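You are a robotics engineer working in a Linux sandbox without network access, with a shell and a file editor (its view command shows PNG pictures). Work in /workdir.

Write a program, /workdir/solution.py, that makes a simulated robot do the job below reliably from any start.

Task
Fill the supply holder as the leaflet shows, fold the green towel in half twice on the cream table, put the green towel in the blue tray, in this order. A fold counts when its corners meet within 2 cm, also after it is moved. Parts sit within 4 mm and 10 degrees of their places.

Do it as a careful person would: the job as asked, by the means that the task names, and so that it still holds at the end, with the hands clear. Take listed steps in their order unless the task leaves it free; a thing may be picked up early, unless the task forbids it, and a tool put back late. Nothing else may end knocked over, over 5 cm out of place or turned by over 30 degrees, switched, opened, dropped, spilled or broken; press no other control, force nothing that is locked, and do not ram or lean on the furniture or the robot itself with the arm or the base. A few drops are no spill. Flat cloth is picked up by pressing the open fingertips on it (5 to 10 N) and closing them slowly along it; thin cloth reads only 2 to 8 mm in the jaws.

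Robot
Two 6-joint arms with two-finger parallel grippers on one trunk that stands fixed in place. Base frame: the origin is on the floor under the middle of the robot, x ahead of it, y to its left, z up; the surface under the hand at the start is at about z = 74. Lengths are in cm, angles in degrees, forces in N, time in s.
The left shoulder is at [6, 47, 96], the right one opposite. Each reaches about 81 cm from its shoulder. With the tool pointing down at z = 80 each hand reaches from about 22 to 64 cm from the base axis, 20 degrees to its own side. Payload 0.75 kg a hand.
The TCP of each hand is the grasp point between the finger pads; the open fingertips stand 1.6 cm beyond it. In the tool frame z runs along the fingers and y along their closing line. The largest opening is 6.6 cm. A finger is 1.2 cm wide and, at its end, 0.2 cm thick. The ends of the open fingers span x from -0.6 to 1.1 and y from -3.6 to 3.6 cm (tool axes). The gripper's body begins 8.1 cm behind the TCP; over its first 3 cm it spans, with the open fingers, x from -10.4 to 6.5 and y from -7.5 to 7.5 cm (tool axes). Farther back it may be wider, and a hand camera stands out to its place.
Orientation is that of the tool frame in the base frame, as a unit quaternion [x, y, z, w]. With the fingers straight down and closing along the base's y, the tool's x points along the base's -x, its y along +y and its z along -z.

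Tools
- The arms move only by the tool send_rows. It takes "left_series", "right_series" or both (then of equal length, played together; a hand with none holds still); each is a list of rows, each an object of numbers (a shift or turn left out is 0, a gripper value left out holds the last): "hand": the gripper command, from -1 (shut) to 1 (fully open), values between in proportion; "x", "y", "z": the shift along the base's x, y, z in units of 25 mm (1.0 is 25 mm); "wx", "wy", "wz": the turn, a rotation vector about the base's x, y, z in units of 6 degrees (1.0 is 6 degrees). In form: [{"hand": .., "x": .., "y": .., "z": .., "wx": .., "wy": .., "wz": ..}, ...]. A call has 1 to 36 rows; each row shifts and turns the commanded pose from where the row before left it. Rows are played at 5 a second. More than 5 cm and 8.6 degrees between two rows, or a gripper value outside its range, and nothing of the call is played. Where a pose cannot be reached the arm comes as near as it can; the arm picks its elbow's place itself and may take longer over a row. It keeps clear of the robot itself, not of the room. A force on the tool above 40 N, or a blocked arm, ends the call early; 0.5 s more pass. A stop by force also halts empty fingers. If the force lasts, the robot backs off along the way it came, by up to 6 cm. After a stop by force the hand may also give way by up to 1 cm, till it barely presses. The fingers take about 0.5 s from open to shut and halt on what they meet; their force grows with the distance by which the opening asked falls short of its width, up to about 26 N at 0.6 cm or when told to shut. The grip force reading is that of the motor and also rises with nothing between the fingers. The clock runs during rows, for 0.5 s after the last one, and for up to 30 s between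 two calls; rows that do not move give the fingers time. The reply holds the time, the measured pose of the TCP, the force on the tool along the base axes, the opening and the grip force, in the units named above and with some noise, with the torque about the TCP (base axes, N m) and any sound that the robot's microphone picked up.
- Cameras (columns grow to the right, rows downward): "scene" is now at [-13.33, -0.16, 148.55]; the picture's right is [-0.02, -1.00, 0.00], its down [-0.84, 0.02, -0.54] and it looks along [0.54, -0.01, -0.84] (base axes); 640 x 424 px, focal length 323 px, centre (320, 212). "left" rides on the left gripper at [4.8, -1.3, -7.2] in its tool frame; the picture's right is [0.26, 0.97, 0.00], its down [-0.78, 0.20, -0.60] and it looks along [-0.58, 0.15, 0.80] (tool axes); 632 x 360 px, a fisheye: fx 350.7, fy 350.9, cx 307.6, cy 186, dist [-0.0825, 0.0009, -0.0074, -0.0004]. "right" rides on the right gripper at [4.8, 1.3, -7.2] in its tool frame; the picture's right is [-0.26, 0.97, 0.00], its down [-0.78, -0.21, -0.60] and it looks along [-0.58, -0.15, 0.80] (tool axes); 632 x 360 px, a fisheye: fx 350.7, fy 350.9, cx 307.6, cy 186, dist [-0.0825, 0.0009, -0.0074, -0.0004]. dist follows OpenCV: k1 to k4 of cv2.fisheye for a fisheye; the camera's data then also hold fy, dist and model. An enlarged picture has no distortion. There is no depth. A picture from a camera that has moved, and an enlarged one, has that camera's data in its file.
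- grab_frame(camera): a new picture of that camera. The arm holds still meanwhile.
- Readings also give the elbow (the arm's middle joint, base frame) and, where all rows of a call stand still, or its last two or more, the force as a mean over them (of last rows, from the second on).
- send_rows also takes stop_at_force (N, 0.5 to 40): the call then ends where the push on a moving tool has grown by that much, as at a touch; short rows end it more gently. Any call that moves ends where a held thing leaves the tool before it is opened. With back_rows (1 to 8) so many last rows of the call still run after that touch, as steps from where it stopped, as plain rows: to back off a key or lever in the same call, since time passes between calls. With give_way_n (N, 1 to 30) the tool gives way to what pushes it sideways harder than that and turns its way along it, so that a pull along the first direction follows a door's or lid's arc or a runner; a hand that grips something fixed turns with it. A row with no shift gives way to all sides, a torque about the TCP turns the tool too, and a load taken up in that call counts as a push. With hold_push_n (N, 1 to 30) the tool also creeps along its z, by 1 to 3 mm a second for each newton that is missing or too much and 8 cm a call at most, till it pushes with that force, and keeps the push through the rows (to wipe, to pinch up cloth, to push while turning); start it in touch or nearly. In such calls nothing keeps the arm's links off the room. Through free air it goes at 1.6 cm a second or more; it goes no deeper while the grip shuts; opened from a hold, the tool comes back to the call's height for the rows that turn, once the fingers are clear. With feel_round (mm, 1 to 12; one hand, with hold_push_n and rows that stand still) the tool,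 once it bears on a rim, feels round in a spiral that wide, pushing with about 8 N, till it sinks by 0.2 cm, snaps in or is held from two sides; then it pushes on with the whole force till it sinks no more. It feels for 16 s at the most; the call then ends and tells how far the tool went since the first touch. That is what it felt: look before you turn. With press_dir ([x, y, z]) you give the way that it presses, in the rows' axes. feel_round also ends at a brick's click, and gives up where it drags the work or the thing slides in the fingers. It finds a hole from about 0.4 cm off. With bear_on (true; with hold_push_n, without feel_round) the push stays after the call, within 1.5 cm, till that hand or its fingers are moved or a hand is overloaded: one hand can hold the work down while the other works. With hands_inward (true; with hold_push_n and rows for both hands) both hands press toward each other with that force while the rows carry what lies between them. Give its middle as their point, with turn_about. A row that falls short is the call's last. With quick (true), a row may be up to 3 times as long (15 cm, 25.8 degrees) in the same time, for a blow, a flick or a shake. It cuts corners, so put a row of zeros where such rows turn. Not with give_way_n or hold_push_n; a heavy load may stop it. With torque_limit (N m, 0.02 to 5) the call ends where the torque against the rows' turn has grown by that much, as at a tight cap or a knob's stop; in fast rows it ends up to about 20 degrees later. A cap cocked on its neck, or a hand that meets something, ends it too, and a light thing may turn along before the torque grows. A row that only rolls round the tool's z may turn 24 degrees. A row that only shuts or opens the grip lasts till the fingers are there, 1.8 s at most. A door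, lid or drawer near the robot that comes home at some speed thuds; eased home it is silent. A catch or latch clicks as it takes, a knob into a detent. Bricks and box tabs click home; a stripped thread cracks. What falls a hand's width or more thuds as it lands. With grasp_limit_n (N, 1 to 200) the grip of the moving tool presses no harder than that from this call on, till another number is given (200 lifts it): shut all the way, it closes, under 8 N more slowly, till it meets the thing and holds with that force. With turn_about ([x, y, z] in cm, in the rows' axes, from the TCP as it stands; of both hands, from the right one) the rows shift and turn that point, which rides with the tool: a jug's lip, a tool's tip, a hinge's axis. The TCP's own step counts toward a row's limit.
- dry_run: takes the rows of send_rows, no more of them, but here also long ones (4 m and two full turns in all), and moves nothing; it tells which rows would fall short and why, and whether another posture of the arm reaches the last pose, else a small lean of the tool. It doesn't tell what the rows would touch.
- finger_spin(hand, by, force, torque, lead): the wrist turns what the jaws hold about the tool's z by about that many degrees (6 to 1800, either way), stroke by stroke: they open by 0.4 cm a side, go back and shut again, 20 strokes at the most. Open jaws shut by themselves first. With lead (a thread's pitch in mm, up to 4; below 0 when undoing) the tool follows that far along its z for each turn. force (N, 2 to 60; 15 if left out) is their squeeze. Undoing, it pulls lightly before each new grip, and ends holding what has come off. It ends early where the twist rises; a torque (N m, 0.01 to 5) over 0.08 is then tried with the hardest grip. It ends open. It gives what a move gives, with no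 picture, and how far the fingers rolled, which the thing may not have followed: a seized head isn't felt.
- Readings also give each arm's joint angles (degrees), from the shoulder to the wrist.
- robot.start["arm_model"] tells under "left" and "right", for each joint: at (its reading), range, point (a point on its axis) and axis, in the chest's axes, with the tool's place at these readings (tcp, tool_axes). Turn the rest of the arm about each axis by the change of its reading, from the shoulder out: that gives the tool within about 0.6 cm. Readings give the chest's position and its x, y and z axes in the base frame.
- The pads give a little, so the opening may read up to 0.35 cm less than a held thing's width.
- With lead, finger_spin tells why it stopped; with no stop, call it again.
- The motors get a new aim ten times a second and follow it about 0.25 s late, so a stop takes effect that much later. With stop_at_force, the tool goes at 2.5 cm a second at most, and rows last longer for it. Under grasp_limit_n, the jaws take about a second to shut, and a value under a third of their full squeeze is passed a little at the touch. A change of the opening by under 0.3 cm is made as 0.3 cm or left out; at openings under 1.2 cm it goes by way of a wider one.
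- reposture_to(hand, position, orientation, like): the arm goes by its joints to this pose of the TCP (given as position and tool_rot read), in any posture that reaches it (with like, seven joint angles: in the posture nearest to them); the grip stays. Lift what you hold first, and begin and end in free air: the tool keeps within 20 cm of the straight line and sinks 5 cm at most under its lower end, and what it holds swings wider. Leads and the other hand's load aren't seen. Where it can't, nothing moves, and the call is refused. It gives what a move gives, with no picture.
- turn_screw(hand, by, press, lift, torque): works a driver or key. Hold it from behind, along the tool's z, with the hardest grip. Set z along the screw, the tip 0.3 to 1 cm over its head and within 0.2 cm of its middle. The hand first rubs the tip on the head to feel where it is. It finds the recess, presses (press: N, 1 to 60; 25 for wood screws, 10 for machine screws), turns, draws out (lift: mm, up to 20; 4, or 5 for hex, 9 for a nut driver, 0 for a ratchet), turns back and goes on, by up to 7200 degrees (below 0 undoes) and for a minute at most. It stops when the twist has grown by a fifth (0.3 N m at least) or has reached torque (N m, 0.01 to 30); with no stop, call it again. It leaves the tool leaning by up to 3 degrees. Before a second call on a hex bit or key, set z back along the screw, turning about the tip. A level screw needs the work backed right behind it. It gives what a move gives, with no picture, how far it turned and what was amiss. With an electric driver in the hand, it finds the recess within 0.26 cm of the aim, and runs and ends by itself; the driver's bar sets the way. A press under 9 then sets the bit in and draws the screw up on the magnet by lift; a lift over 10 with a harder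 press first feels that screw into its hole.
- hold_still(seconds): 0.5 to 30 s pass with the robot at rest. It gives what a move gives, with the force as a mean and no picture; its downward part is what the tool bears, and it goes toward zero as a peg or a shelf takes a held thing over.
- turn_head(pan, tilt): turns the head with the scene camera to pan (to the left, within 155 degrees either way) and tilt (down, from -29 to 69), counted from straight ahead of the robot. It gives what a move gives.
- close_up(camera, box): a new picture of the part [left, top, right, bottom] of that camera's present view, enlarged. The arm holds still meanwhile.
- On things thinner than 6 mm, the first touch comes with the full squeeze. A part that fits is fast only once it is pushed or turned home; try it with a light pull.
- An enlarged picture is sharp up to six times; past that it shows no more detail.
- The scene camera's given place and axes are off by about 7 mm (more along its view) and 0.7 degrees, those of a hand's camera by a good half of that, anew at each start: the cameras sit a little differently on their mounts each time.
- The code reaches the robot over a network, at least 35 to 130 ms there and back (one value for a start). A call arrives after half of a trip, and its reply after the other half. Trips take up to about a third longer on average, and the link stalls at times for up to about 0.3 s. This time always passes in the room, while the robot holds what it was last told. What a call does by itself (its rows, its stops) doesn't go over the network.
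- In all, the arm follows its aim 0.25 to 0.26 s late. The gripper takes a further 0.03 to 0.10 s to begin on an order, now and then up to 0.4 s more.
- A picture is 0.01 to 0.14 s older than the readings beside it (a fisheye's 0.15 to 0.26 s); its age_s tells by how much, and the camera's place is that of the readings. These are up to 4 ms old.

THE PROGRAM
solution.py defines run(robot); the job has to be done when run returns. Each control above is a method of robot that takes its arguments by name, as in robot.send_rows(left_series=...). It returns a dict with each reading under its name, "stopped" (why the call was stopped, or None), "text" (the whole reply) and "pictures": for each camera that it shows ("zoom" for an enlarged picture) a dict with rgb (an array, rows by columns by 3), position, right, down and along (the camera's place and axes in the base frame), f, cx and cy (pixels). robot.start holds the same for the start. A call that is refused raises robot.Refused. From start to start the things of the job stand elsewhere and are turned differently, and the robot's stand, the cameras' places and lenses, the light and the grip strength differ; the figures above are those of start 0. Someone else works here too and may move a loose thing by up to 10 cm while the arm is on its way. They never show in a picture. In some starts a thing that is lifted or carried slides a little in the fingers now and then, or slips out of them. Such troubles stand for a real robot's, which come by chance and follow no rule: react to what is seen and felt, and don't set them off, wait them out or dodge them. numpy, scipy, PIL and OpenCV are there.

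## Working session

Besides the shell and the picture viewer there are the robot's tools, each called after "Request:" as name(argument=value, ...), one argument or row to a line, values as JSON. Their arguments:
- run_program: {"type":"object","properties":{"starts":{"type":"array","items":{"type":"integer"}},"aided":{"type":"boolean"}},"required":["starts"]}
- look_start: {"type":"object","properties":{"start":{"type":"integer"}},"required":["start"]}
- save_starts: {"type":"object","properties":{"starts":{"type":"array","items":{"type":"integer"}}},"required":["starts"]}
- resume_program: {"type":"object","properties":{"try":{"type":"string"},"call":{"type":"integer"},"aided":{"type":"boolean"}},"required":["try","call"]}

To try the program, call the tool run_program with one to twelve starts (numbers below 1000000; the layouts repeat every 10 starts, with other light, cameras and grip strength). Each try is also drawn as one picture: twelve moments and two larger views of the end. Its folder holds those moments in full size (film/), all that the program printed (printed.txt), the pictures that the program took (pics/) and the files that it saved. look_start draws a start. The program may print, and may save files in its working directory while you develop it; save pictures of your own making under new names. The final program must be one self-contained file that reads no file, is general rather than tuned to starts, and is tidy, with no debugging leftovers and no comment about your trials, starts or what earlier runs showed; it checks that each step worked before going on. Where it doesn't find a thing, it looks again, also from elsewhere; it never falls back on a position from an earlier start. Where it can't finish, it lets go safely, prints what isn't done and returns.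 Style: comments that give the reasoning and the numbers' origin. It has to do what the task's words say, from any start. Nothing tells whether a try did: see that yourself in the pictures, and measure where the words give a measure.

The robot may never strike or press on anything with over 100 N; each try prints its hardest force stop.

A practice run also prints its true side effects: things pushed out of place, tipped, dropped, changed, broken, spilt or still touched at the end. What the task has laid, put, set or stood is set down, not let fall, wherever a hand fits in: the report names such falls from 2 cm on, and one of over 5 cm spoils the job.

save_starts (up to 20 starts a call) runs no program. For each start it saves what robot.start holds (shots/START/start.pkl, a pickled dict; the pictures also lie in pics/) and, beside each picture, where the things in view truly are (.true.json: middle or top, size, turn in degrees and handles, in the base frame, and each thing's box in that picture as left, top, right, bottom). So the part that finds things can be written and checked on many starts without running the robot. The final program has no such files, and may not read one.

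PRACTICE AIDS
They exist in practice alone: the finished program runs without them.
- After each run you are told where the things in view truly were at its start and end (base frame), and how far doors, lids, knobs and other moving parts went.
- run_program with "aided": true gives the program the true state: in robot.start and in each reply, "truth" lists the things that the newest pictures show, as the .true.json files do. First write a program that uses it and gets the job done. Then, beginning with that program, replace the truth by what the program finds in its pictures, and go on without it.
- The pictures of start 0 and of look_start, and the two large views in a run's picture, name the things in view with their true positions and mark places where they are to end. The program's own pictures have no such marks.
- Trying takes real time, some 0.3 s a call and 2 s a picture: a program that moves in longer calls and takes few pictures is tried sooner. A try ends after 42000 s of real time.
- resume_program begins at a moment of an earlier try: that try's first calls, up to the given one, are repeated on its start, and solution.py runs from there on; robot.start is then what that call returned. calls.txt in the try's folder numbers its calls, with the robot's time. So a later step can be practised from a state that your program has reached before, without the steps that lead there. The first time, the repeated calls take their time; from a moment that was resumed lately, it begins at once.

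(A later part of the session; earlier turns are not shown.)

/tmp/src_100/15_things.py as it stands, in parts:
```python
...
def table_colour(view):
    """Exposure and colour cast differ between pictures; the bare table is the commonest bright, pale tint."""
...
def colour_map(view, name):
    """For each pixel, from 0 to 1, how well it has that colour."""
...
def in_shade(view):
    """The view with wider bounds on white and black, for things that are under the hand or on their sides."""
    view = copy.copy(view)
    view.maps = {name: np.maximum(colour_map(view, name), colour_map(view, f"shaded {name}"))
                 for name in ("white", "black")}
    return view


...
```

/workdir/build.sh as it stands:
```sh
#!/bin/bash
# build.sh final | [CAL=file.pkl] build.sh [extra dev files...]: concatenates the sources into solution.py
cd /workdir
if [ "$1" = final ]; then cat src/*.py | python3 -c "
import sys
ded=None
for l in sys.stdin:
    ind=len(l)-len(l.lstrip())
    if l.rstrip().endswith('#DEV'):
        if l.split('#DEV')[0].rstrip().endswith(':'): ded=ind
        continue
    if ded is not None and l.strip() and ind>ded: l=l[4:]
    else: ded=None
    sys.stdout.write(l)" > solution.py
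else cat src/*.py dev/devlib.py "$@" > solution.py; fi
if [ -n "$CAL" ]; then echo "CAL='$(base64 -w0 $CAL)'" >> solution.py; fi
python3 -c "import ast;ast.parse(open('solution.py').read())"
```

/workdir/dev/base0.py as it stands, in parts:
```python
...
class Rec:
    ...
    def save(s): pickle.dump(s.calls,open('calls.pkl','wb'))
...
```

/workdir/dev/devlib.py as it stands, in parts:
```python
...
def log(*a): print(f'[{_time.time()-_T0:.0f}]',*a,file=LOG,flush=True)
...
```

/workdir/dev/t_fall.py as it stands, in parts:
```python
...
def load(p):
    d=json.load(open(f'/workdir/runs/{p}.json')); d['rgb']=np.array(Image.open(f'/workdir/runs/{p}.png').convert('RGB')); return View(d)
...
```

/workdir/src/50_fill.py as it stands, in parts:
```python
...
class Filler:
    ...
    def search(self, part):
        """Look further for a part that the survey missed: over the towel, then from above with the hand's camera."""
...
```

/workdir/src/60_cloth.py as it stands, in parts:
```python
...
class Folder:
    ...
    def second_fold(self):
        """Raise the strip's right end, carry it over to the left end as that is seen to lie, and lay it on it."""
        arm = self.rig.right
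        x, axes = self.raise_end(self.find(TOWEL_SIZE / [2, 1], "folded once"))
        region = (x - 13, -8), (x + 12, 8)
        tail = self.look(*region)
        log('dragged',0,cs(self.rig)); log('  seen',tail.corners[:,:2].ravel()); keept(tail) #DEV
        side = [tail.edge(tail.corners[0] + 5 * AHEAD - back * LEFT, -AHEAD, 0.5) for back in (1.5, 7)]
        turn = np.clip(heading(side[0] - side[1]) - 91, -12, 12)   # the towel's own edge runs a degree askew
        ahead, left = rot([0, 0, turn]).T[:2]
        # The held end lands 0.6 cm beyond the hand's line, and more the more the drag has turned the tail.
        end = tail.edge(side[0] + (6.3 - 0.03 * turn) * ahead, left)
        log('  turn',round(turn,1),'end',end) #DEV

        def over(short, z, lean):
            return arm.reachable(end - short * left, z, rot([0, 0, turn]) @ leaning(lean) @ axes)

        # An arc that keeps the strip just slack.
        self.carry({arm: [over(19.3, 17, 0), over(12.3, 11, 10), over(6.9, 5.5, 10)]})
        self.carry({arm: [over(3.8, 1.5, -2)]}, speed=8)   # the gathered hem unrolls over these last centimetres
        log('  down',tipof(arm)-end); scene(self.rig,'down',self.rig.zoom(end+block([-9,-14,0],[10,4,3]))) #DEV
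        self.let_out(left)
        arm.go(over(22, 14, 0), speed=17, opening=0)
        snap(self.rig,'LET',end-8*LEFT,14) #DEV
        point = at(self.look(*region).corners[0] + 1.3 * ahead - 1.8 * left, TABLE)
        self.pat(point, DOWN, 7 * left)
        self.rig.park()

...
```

```bash
cd /workdir && cat > /tmp/t30.py <<'E'
import glob,re,numpy as np
rows=[]
def arr(s): return np.array([float(x) for x in s.replace(',',' ').split()])
def C(l):
    m=re.search(r'(\[[^\[\]]*\])\+(\[\[.*\]\]) max (\S+)',l); return np.array(eval(m.group(1))),np.array(eval(m.group(2))),float(m.group(3))
for d in sorted(glob.glob('runs/09[01]_*')+glob.glob('runs/10[0-9]_*')):
    try: L=open(d+'/log.txt').read().split('\n')
    except: continue
    g=lambda p,k=0:([l for l in L if p in l] or [''])[k]
    try:
        c0,f,mx=C(g('SEEN folded twice')); e0,e,emx=C(g('SNAP END'))
        if mx>5: continue
        down=arr(re.search(r'down \[(.*)\]',g('  down [')).group(1)); back=-arr(re.search(r'back \[(.*)\]',g('  guide [')).group(1))[1]
        m=re.search(r'w (\S+) tilt (\S+) in (\S+) out (\S+)',g('SW end')); w,tilt,i,o=map(float,m.groups())
        m=re.search(r'w (\S+) tilt (\S+) in (\S+) out (\S+)',g('SW level')); i0=float(m.group(3))
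        turn=float(re.search(r'turn (\S+) end',g('  turn ')).group(1)); end=arr(re.search(r'end \[(.*)\]',g('  turn ')).group(1))
        s0,s,_=C(g('REC shut')); p0,p,_=C(g('REC pinned')); dr0,dr,_=C(g('dragged 0'))
        seenflat=arr(re.search(r'\] \[([^\]]*)\] \[',g('SEEN folded once',1)).group(1)); t0,t,_=C(g('SEEN folded once',1))
        print(d[5:8],d[-3:],'x %.0f back %2.0f'%(c0[0],back),'in0 %.2f in %.2f w %.2f'%(i0,i,w),'turn %5.1f'%turn,'down',down.round(1),'tail seen-true %.1f'%(end[1]-dr0[1]-(seenflat[1]-t0[1])),'pinned',p[0].round(1),p[1].round(1),'| fold',f[0][:2],f[1],mx,'| END',emx)
        rows.append([f[0][1],f[1][1],down[1],back,i0,i,turn,c0[0],w])
    except Exception as ex: print(d,ex)
R=np.array(rows); print(np.corrcoef(R.T)[:2].round(2)); print(R.mean(0).round(2),R.std(0).round(2))
E
python3 /tmp/t30.py
```

```text
090 390 x 33 back -0 in0 5.42 in 5.45 w 0.27 turn  -4.1 down [-0.3 -3.5  1.5] tail seen-true -1.1 pinned [ 0.5 -2.5  3.6] [ 1.8 -7.   0.6] | fold [ 0.6 -0.1] [ 0.6 -0.5  1.2] 1.7 | END 2.0
090 391 x 32 back -0 in0 5.14 in 5.49 w 0.31 turn  -1.0 down [-0.2 -3.5  1.6] tail seen-true -0.7 pinned [ 0.5 -2.2  3.4] [ 1.4 -6.7  0.6] | fold [ 0.3 -0.3] [ 0.3 -0.7  1.2] 1.4 | END 2.5
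090 392 x 34 back -0 in0 5.19 in 5.47 w 0.27 turn  -3.1 down [-0.3 -3.4  1.6] tail seen-true -1.0 pinned [ 0.6 -2.2  3.6] [ 1.4 -6.7  0.6] | fold [ 0.4 -0.3] [ 0.5 -0.7  1.2] 1.6 | END 1.6
090 393 x 35 back  2 in0 5.46 in 5.78 w 0.68 turn  -4.1 down [-0.1 -3.4  1.6] tail seen-true -1.1 pinned [ 0.5 -1.8  3.2] [ 1.6 -6.9  0.5] | fold [ 0.2 -0.1] [ 0.3 -0.5  0.9] 1.5 | END 1.7
090 394 x 35 back -0 in0 5.23 in 5.58 w 0.62 turn  -6.2 down [-0.6 -3.5  1.7] tail seen-true -1.0 pinned [ 0.3 -2.1  3.1] [ 0.3 -7.4  0.7] | fold [-0.3 -0.8] [-0.4 -1.   0.7] 1.4 | END 1.6
090 395 x 35 back -0 in0 5.26 in 5.46 w 0.62 turn  -4.1 down [-0.5 -3.5  1.5] tail seen-true -1.2 pinned [ 0.2 -2.2  3.1] [ 0.6 -7.1  1. ] | fold [-0.1 -0.7] [-0.1 -1.   1. ] 1.5 | END 1.0
090 396 x 33 back -0 in0 5.12 in 5.12 w 0.50 turn  -4.1 down [-0.4 -3.7  1.5] tail seen-true -0.9 pinned [ 0.5 -2.1  3.2] [ 1.  -7.5  0.7] | fold [ 0.2 -0.5] [ 0.  -1.   0.8] 1.3 | END 1.4
090 397 x 40 back 14 in0 5.05 in 5.01 w 0.31 turn  -4.1 down [-0.3 -3.8  1.5] tail seen-true -1.2 pinned [ 0.2 -2.5  3.1] [ 0.9 -7.5  0.7] | fold [-0.1 -1.1] [-0.1 -1.2  0.8] 1.5 | END 1.7
090 398 x 35 back -0 in0 5.24 in 5.41 w 0.28 turn  -2.0 down [-0.2 -3.6  1.4] tail seen-true -1.0 pinned [ 0.5 -1.9  3.5] [ 1.  -7.2  0.7] | fold [ 0.3 -0.2] [ 0.  -0.6  0.7] 1.5 | END 1.5
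090 399 x 35 back -0 in0 5.30 in 5.49 w 0.62 turn  -5.2 down [-0.5 -3.5  1.5] tail seen-true -1.1 pinned [ 0.3 -1.9  3.3] [ 0.4 -7.2  0.7] | fold [ 0.1 -0.2] [-0.4 -0.7  0.9] 1.4 | END 1.3
090 407 x 40 back  8 in0 5.39 in 5.47 w 0.27 turn  -6.2 down [-0.6 -3.7  1.4] tail seen-true -1.1 pinned [ 0.1 -2.7  3.5] [ 0.6 -7.8  0.7] | fold [ 0.  -0.7] [-0.2 -1.2  0.8] 1.5 | END 2.6
090 417 x 41 back  8 in0 5.07 in 5.11 w 0.30 turn  -4.1 down [-0.2 -3.5  1.7] tail seen-true -1.2 pinned [ 0.8 -1.9  3.5] [ 1.9 -7.   0.5] | fold [ 0.6 -0.1] [ 0.6 -0.5  1.1] 1.5 | END 2.5
091 420 x 37 back  2 in0 5.39 in 6.00 w 0.73 turn  -9.3 down [-0.6 -3.6  1.7] tail seen-true -1.5 pinned [ 0.1 -2.3  3.6] [ 0.3 -7.4  0.7] | fold [ 0.3 -0.1] [-0.3 -0.8  0.8] 1.4 | END 1.4
runs/091_start421 'NoneType' object has no attribute 'group'
091 422 x 35 back -0 in0 5.31 in 5.30 w 0.28 turn  -5.2 down [-0.6 -3.6  1.6] tail seen-true -1.1 pinned [ 0.5 -1.8  3.3] [ 0.9 -6.8  0.7] | fold [ 0.2 -0.4] [ 0.1 -0.8  1.1] 1.4 | END 1.1
runs/091_start423 'NoneType' object has no attribute 'group'
091 424 x 35 back -0 in0 5.43 in 5.60 w 0.28 turn  -8.3 down [-0.7 -3.6  1.5] tail seen-true -1.2 pinned [ 0.5 -2.   3.2] [ 0.4 -7.1  0.6] | fold [ 0.2 -0.4] [ 0.  -0.8  1. ] 1.3 | END 1.1
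091 425 x 34 back -0 in0 5.21 in 5.65 w 0.68 turn  -4.1 down [-0.4 -3.7  1.3] tail seen-true -1.0 pinned [ 0.4 -2.2  3.3] [ 0.7 -7.1  0.7] | fold [ 0.1 -0.6] [ 0.  -0.9  0.9] 1.3 | END 1.4
091 426 x 33 back -0 in0 5.08 in 5.33 w 0.65 turn  -4.1 down [-0.3 -3.7  1.5] tail seen-true -1.0 pinned [ 0.4 -2.3  3.5] [ 1.1 -7.5  0.6] | fold [ 0.2 -0.3] [-0.1 -0.8  0.7] 1.2 | END 1.3
091 427 x 40 back 14 in0 5.55 in 5.74 w 0.27 turn  -7.2 down [-0.7 -3.6  1.4] tail seen-true -1.1 pinned [ 0.4 -2.4  3.5] [ 1.4 -7.   0.6] | fold [ 0.2 -0.5] [ 0.5 -0.6  1.2] 1.5 | END 1.2
091 428 x 33 back -0 in0 5.24 in 5.58 w 0.33 turn  -5.2 down [-0.4 -3.7  1.6] tail seen-true -0.9 pinned [ 0.5 -2.1  3.5] [ 1.3 -6.8  0.7] | fold [ 0.4 -0.3] [ 0.3 -0.9  1.3] 1.6 | END 1.6
091 429 x 35 back -0 in0 5.15 in 5.41 w 0.84 turn  -5.2 down [-0.7 -3.5  1.4] tail seen-true -1.2 pinned [ 0.1 -2.2  3.4] [ 0.3 -7.3  0.7] | fold [-0.2 -0.5] [-0.5 -0.9  0.8] 1.4 | END 1.6
091 432 x 34 back -0 in0 5.36 in 5.52 w 0.28 turn  -6.2 down [-0.5 -3.6  1.5] tail seen-true -1.0 pinned [ 0.4 -2.   3.4] [ 0.3 -7.1  0.7] | fold [ 0.2 -0.4] [-0.2 -0.9  0.8] 1.4 | END 1.6
091 437 x 40 back  8 in0 5.40 in 5.73 w 0.70 turn  -7.2 down [-0.6 -3.7  1.4] tail seen-true -1.5 pinned [ 0.3 -1.9  3.1] [ 0.4 -7.7  0.7] | fold [-0.1 -0.5] [-0.3 -0.9  0.9] 1.5 | END 1.3
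100 514 x 36 back -0 in0 5.36 in 5.63 w 0.62 turn  -5.2 down [-0.6 -3.6  1.6] tail seen-true -1.3 pinned [ 0.4 -2.6  3.6] [ 1.2 -6.9  0.5] | fold [ 0.2 -0.5] [ 0.2 -1.   1.2] 1.6 | END 1.7
100 517 x 40 back 14 in0 5.49 in 5.51 w 0.32 turn  -8.3 down [-0.6 -3.7  1.9] tail seen-true -1.5 pinned [ 0.4 -2.5  3.4] [ 1.1 -7.   0.6] | fold [ 0.2 -0.6] [ 0.4 -0.9  1. ] 1.5 | END 1.4
100 518 x 33 back -0 in0 5.20 in 5.62 w 0.26 turn  -4.1 down [-0.4 -3.6  1.7] tail seen-true -1.6 pinned [ 0.7 -2.5  3.3] [ 1.3 -7.8  0.6] | fold [ 0.5 -0.6] [ 0.1 -1.1  0.8] 1.4 | END 1.7
100 519 x 34 back -0 in0 5.25 in 5.74 w 0.29 turn  -4.1 down [-0.6 -3.6  1.5] tail seen-true -1.0 pinned [ 0.3 -2.1  3.2] [ 0.8 -7.4  0.6] | fold [ 0.1 -0.4] [-0.2 -0.9  0.9] 1.3 | END 1.1
100 523 x 35 back -0 in0 5.24 in 5.16 w 0.26 turn  -2.0 down [-0.4 -3.8  1.5] tail seen-true -1.1 pinned [ 0.1 -2.6  3.4] [ 0.5 -7.8  0.6] | fold [-0.1 -0.6] [-0.3 -1.1  0.6] 1.4 | END 1.3
100 527 x 41 back 10 in0 5.43 in 5.74 w 0.28 turn  -9.3 down [-0.9 -3.7  1.4] tail seen-true -1.5 pinned [-0.4 -3.3  3.8] [ 0.7 -8.5  0.6] | fold [-0.5 -0.9] [-0.5 -1.2  0.6] 1.5 | END 1.6
100 528 x 35 back -0 in0 5.39 in 5.50 w 0.32 turn  -5.2 down [-0.4 -3.9  1.6] tail seen-true -1.1 pinned [ 0.6 -2.3  3.6] [ 1.2 -7.   0.6] | fold [ 0.4 -0.5] [ 0.6 -0.9  1.2] 1.6 | END 1.7
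100 531 x 33 back -0 in0 5.32 in 5.46 w 0.27 turn  -4.1 down [-0.5 -3.6  1.6] tail seen-true -0.9 pinned [ 0.4 -1.9  3.3] [ 0.9 -7.1  0.6] | fold [ 0.  -0.2] [-0.2 -0.7  0.8] 1.3 | END 1.5
100 536 x 35 back -0 in0 5.52 in 5.65 w 0.44 turn  -7.2 down [-0.6 -3.7  1.4] tail seen-true -1.2 pinned [ 0.8 -2.4  3.3] [ 1.3 -6.8  0.7] | fold [ 0.6 -0.7] [ 0.7 -1.   1.1] 1.6 | END 1.2
100 539 x 36 back  4 in0 5.53 in 5.45 w 0.32 turn  -4.1 down [-0.6 -3.9  1.3] tail seen-true -1.1 pinned [ 0.3 -2.5  3.3] [ 1.2 -6.9  0.7] | fold [ 0.  -0.8] [ 0.2 -1.   1.2] 1.6 | END 1.1
100 550 x 34 back -0 in0 5.32 in 5.56 w 0.29 turn  -7.2 down [-0.6 -3.5  1.5] tail seen-true -1.2 pinned [ 0.2 -2.5  3.6] [ 1.1 -6.9  0.6] | fold [ 0.4 -0.2] [ 0.2 -0.8  1.3] 1.6 | END 2.0
102 415 x 35 back -0 in0 5.06 in 5.63 w 0.30 turn  -7.2 down [-0.5 -3.6  1.6] tail seen-true -1.3 pinned [ 0.7 -1.9  3.4] [ 1.2 -6.7  0.7] | fold [ 0.5 -0.1] [ 0.6 -0.6  1.1] 1.4 | END 1.6
102 446 x 34 back -0 in0 5.37 in 5.59 w 0.29 turn  -5.2 down [-0.4 -3.6  1.4] tail seen-true -1.1 pinned [ 0.8 -2.   3.5] [ 1.1 -7.1  0.7] | fold [ 0.4 -0.3] [ 0.3 -0.9  1. ] 1.4 | END 1.2
102 447 x 39 back  2 in0 5.25 in 5.32 w 0.33 turn  -5.2 down [-0.7 -3.9  1.1] tail seen-true -1.3 pinned [ 0.2 -2.9  3.3] [ 1.1 -7.4  0.6] | fold [-0.1 -1.1] [ 0.3 -1.1  1.1] 1.6 | END 1.7
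102 517 x 39 back 14 in0 5.27 in 5.45 w 0.83 turn  -3.1 down [ 0.1 -4.2  1.4] tail seen-true -1.2 pinned [ 3.3 -3.3  3.7] [ 2.6 -7.9  0.5] | fold [ 0.8 -0.5] [ 0.9 -1.2  0.9] 1.7 | END 1.4
102 518 x 33 back -0 in0 5.39 in 5.66 w 0.26 turn  -5.2 down [-0.4 -3.8  1.6] tail seen-true -1.3 pinned [ 0.5 -2.6  3.5] [ 0.7 -7.7  0.7] | fold [ 0.1 -0.9] [ 0.1 -1.4  1.1] 1.8 | END 1.4
102 527 x 40 back 10 in0 5.42 in 5.76 w 0.72 turn  -8.3 down [-0.7 -3.9  1.3] tail seen-true -1.8 pinned [ 1.4 -2.6  1.7] [ 0.3 -8.2  0.7] | fold [-0.4 -1.5] [-0.6 -1.9  1.1] 2.3 | END 1.9
[[ 1.    0.88  0.55 -0.4  -0.15  0.06  0.21 -0.44 -0.08]
 [ 0.88  1.    0.62 -0.3  -0.12 -0.05  0.22 -0.31 -0.18]]
[-0.5  -0.91 -3.66  2.82  5.3   5.52 -5.26 35.84  0.42] [0.31 0.27 0.16 4.79 0.13 0.2  1.94 2.76 0.19]
```

```bash
cd /workdir && sed -i 's/over(3.8, 1.5, -2)/over(3.65, 1.5, -2)/' src/60_cloth.py; grep -n "close_up\|grab_frame" runs/102_start518/calls.txt | sed -n 30,42p; ls runs/102_start518/pics | grep png | tr '\n' ' ' | cut -c1-900; echo; ls runs/102_start527/pics | grep png | tr '\n' ' ' | cut -c1-700; cat dev/t_seat.py
```

```text
138:138 177.8 s grab_frame
145:145 184.1 s grab_frame
152:152 193.3 s close_up
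155:155 198.6 s grab_frame
160:160 207.7 s close_up
164:164 214.0 s grab_frame
174:174 227.8 s grab_frame
181:181 236.4 s close_up
182:182 236.8 s close_up
185:185 243.5 s grab_frame
191:191 252.5 s grab_frame
198:198 258.9 s grab_frame
205:205 268.3 s close_up
000_left.png 000_right.png 000_scene.png 005_scene.png 006_zoom.png 007_zoom.png 008_zoom.png 009_zoom.png 010_zoom.png 011_zoom.png 013_zoom.png 017_left.png 020_left.png 022_left.png 023_zoom.png 027_left.png 031_left.png 038_left.png 052_left.png 058_left.png 066_left.png 079_left.png 085_left.png 093_left.png 106_left.png 112_left.png 120_left.png 129_left.png 135_left.png 142_left.png 151_left.png 156_left.png 164_left.png 171_left.png 179_zoom.png 183_left.png 188_zoom.png 193_left.png 204_left.png 211_zoom.png 212_zoom.png 216_left.png 222_left.png 230_left.png 237_zoom.png 238_zoom.png 239_zoom.png 243_right.png 246_right.png 248_right.png 249_zoom.png 252_right.png 253_zoom.png 256_right.png 257_zoom.png 261_left.png 262_zoom.png 264_right.png 265_zoom.png 275_zoom.png 277_zoom.png 285_zoom.png 286_zoom.png 306_zoom.png 307_zoom.png 310_zoom.png 316_right.png 319_right.png 327_z

000_left.png 000_right.png 000_scene.png 005_scene.png 006_zoom.png 007_zoom.png 008_zoom.png 009_zoom.png 010_zoom.png 011_zoom.png 013_zoom.png 017_left.png 020_left.png 022_left.png 023_zoom.png 027_left.png 031_left.png 038_left.png 051_left.png 057_left.png 065_left.png 076_left.png 083_left.png 091_left.png 104_left.png 110_left.png 116_zoom.png 117_zoom.png 121_left.png 126_left.png 137_left.png 145_zoom.png 146_zoom.png 150_left.png 157_left.png 165_left.png 171_left.png 178_left.png 186_left.png 192_left.png 200_left.png 207_left.png 215_zoom.png 216_zoom.png 217_zoom.png 220_right.png 223_right.png 225_right.png 226_zoom.png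 230_right.png 231_zoom.png 234_right.png 235_zoom.png 238
# replays the survey of a run on its saved zoom pictures, then the seat check on later zooms
import sys,glob
args=sys.argv[1:]
exec(open('/workdir/dev/t_fall.py').read().split("if __name__")[0])
G['log']=lambda *a:None
class R:
    def __init__(s,run):
        s.q=sorted(glob.glob(f'/workdir/runs/{run}/pics/*_zoom.png')); s.scene_error=np.zeros(6)
    def park(s):pass
    def aim_head(s,*a):pass
    def zoom(s,*a,**k):
        p=s.q.pop(0); return load(p[len('/workdir/runs/'):-4]).moved(s.scene_error,SCENE_PIVOT)
def replay(run):
    rig=R(run); ov=rig.zoom()
    holder,tray=find_holder(rig,ov),find_tray(rig,ov)
    holder=level_scene(rig,holder,tray,ov.pos)[0]
    ov=ov.moved(rig.scene_error,SCENE_PIVOT)
    seats,leaflet=find_leaflet(rig,ov)
    rig.left=None
    return rig,Filler(rig,holder,leaflet,seats,30)
if __name__=='__main__':
    rig,f=replay(args[0]); print(f.holder.pos,heading(f.holder.axes[:,0]),rig.scene_error)
    for n in args[1:]:
        v=load(f'{args[0]}/pics/{n}_zoom').moved(rig.scene_error,SCENE_PIVOT)
        parts=[p.posed(f.seat(p),np.eye(3)) for p in PARTS]
        for p in parts:
            oth=[q for q in parts if q is not p]+[f.holder]
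            foot,score=best_foot(v,p,area(p.pos,3.5,p.pos[2]))
            fd=locate(v,p,area(p.pos,3.5,p.pos[2]),oth)
            print(n,p.name,(foot-p.pos).round(2),round(score,2),fd and (fd.pos-p.pos).round(2))
        keep(v,parts+[f.holder])
```

```bash
cd /workdir && ./build.sh && cat > /tmp/t31.py <<'E'
exec(open('/workdir/dev/t_fall.py').read().split("if __name__")[0])
out=[]
for p,names in (('102_start518/pics/179_zoom',['yellow','black','orange']),('102_start527/pics/110_left',['orange','white','yellow'])):
    v=load(p); print(p,table_colour(v),v.size); ims=[v.rgb]+[np.dstack([(colour_map(in_shade(v) if 'left' in p else v,n)*255).astype(np.uint8)]*3) for n in names]
    ims=[cv2.resize(i,(632,360)) for i in ims]
    out.append(np.vstack([np.hstack(ims[:2]),np.hstack(ims[2:])]))
Image.fromarray(np.vstack(out)).save('/tmp/m.png')
E
python3 /tmp/t31.py
```

```text
102_start518/pics/179_zoom [254.43 232.54 176.65] [640 424]
102_start527/pics/110_left [199.43 184.16 152.09] [632 360]
```

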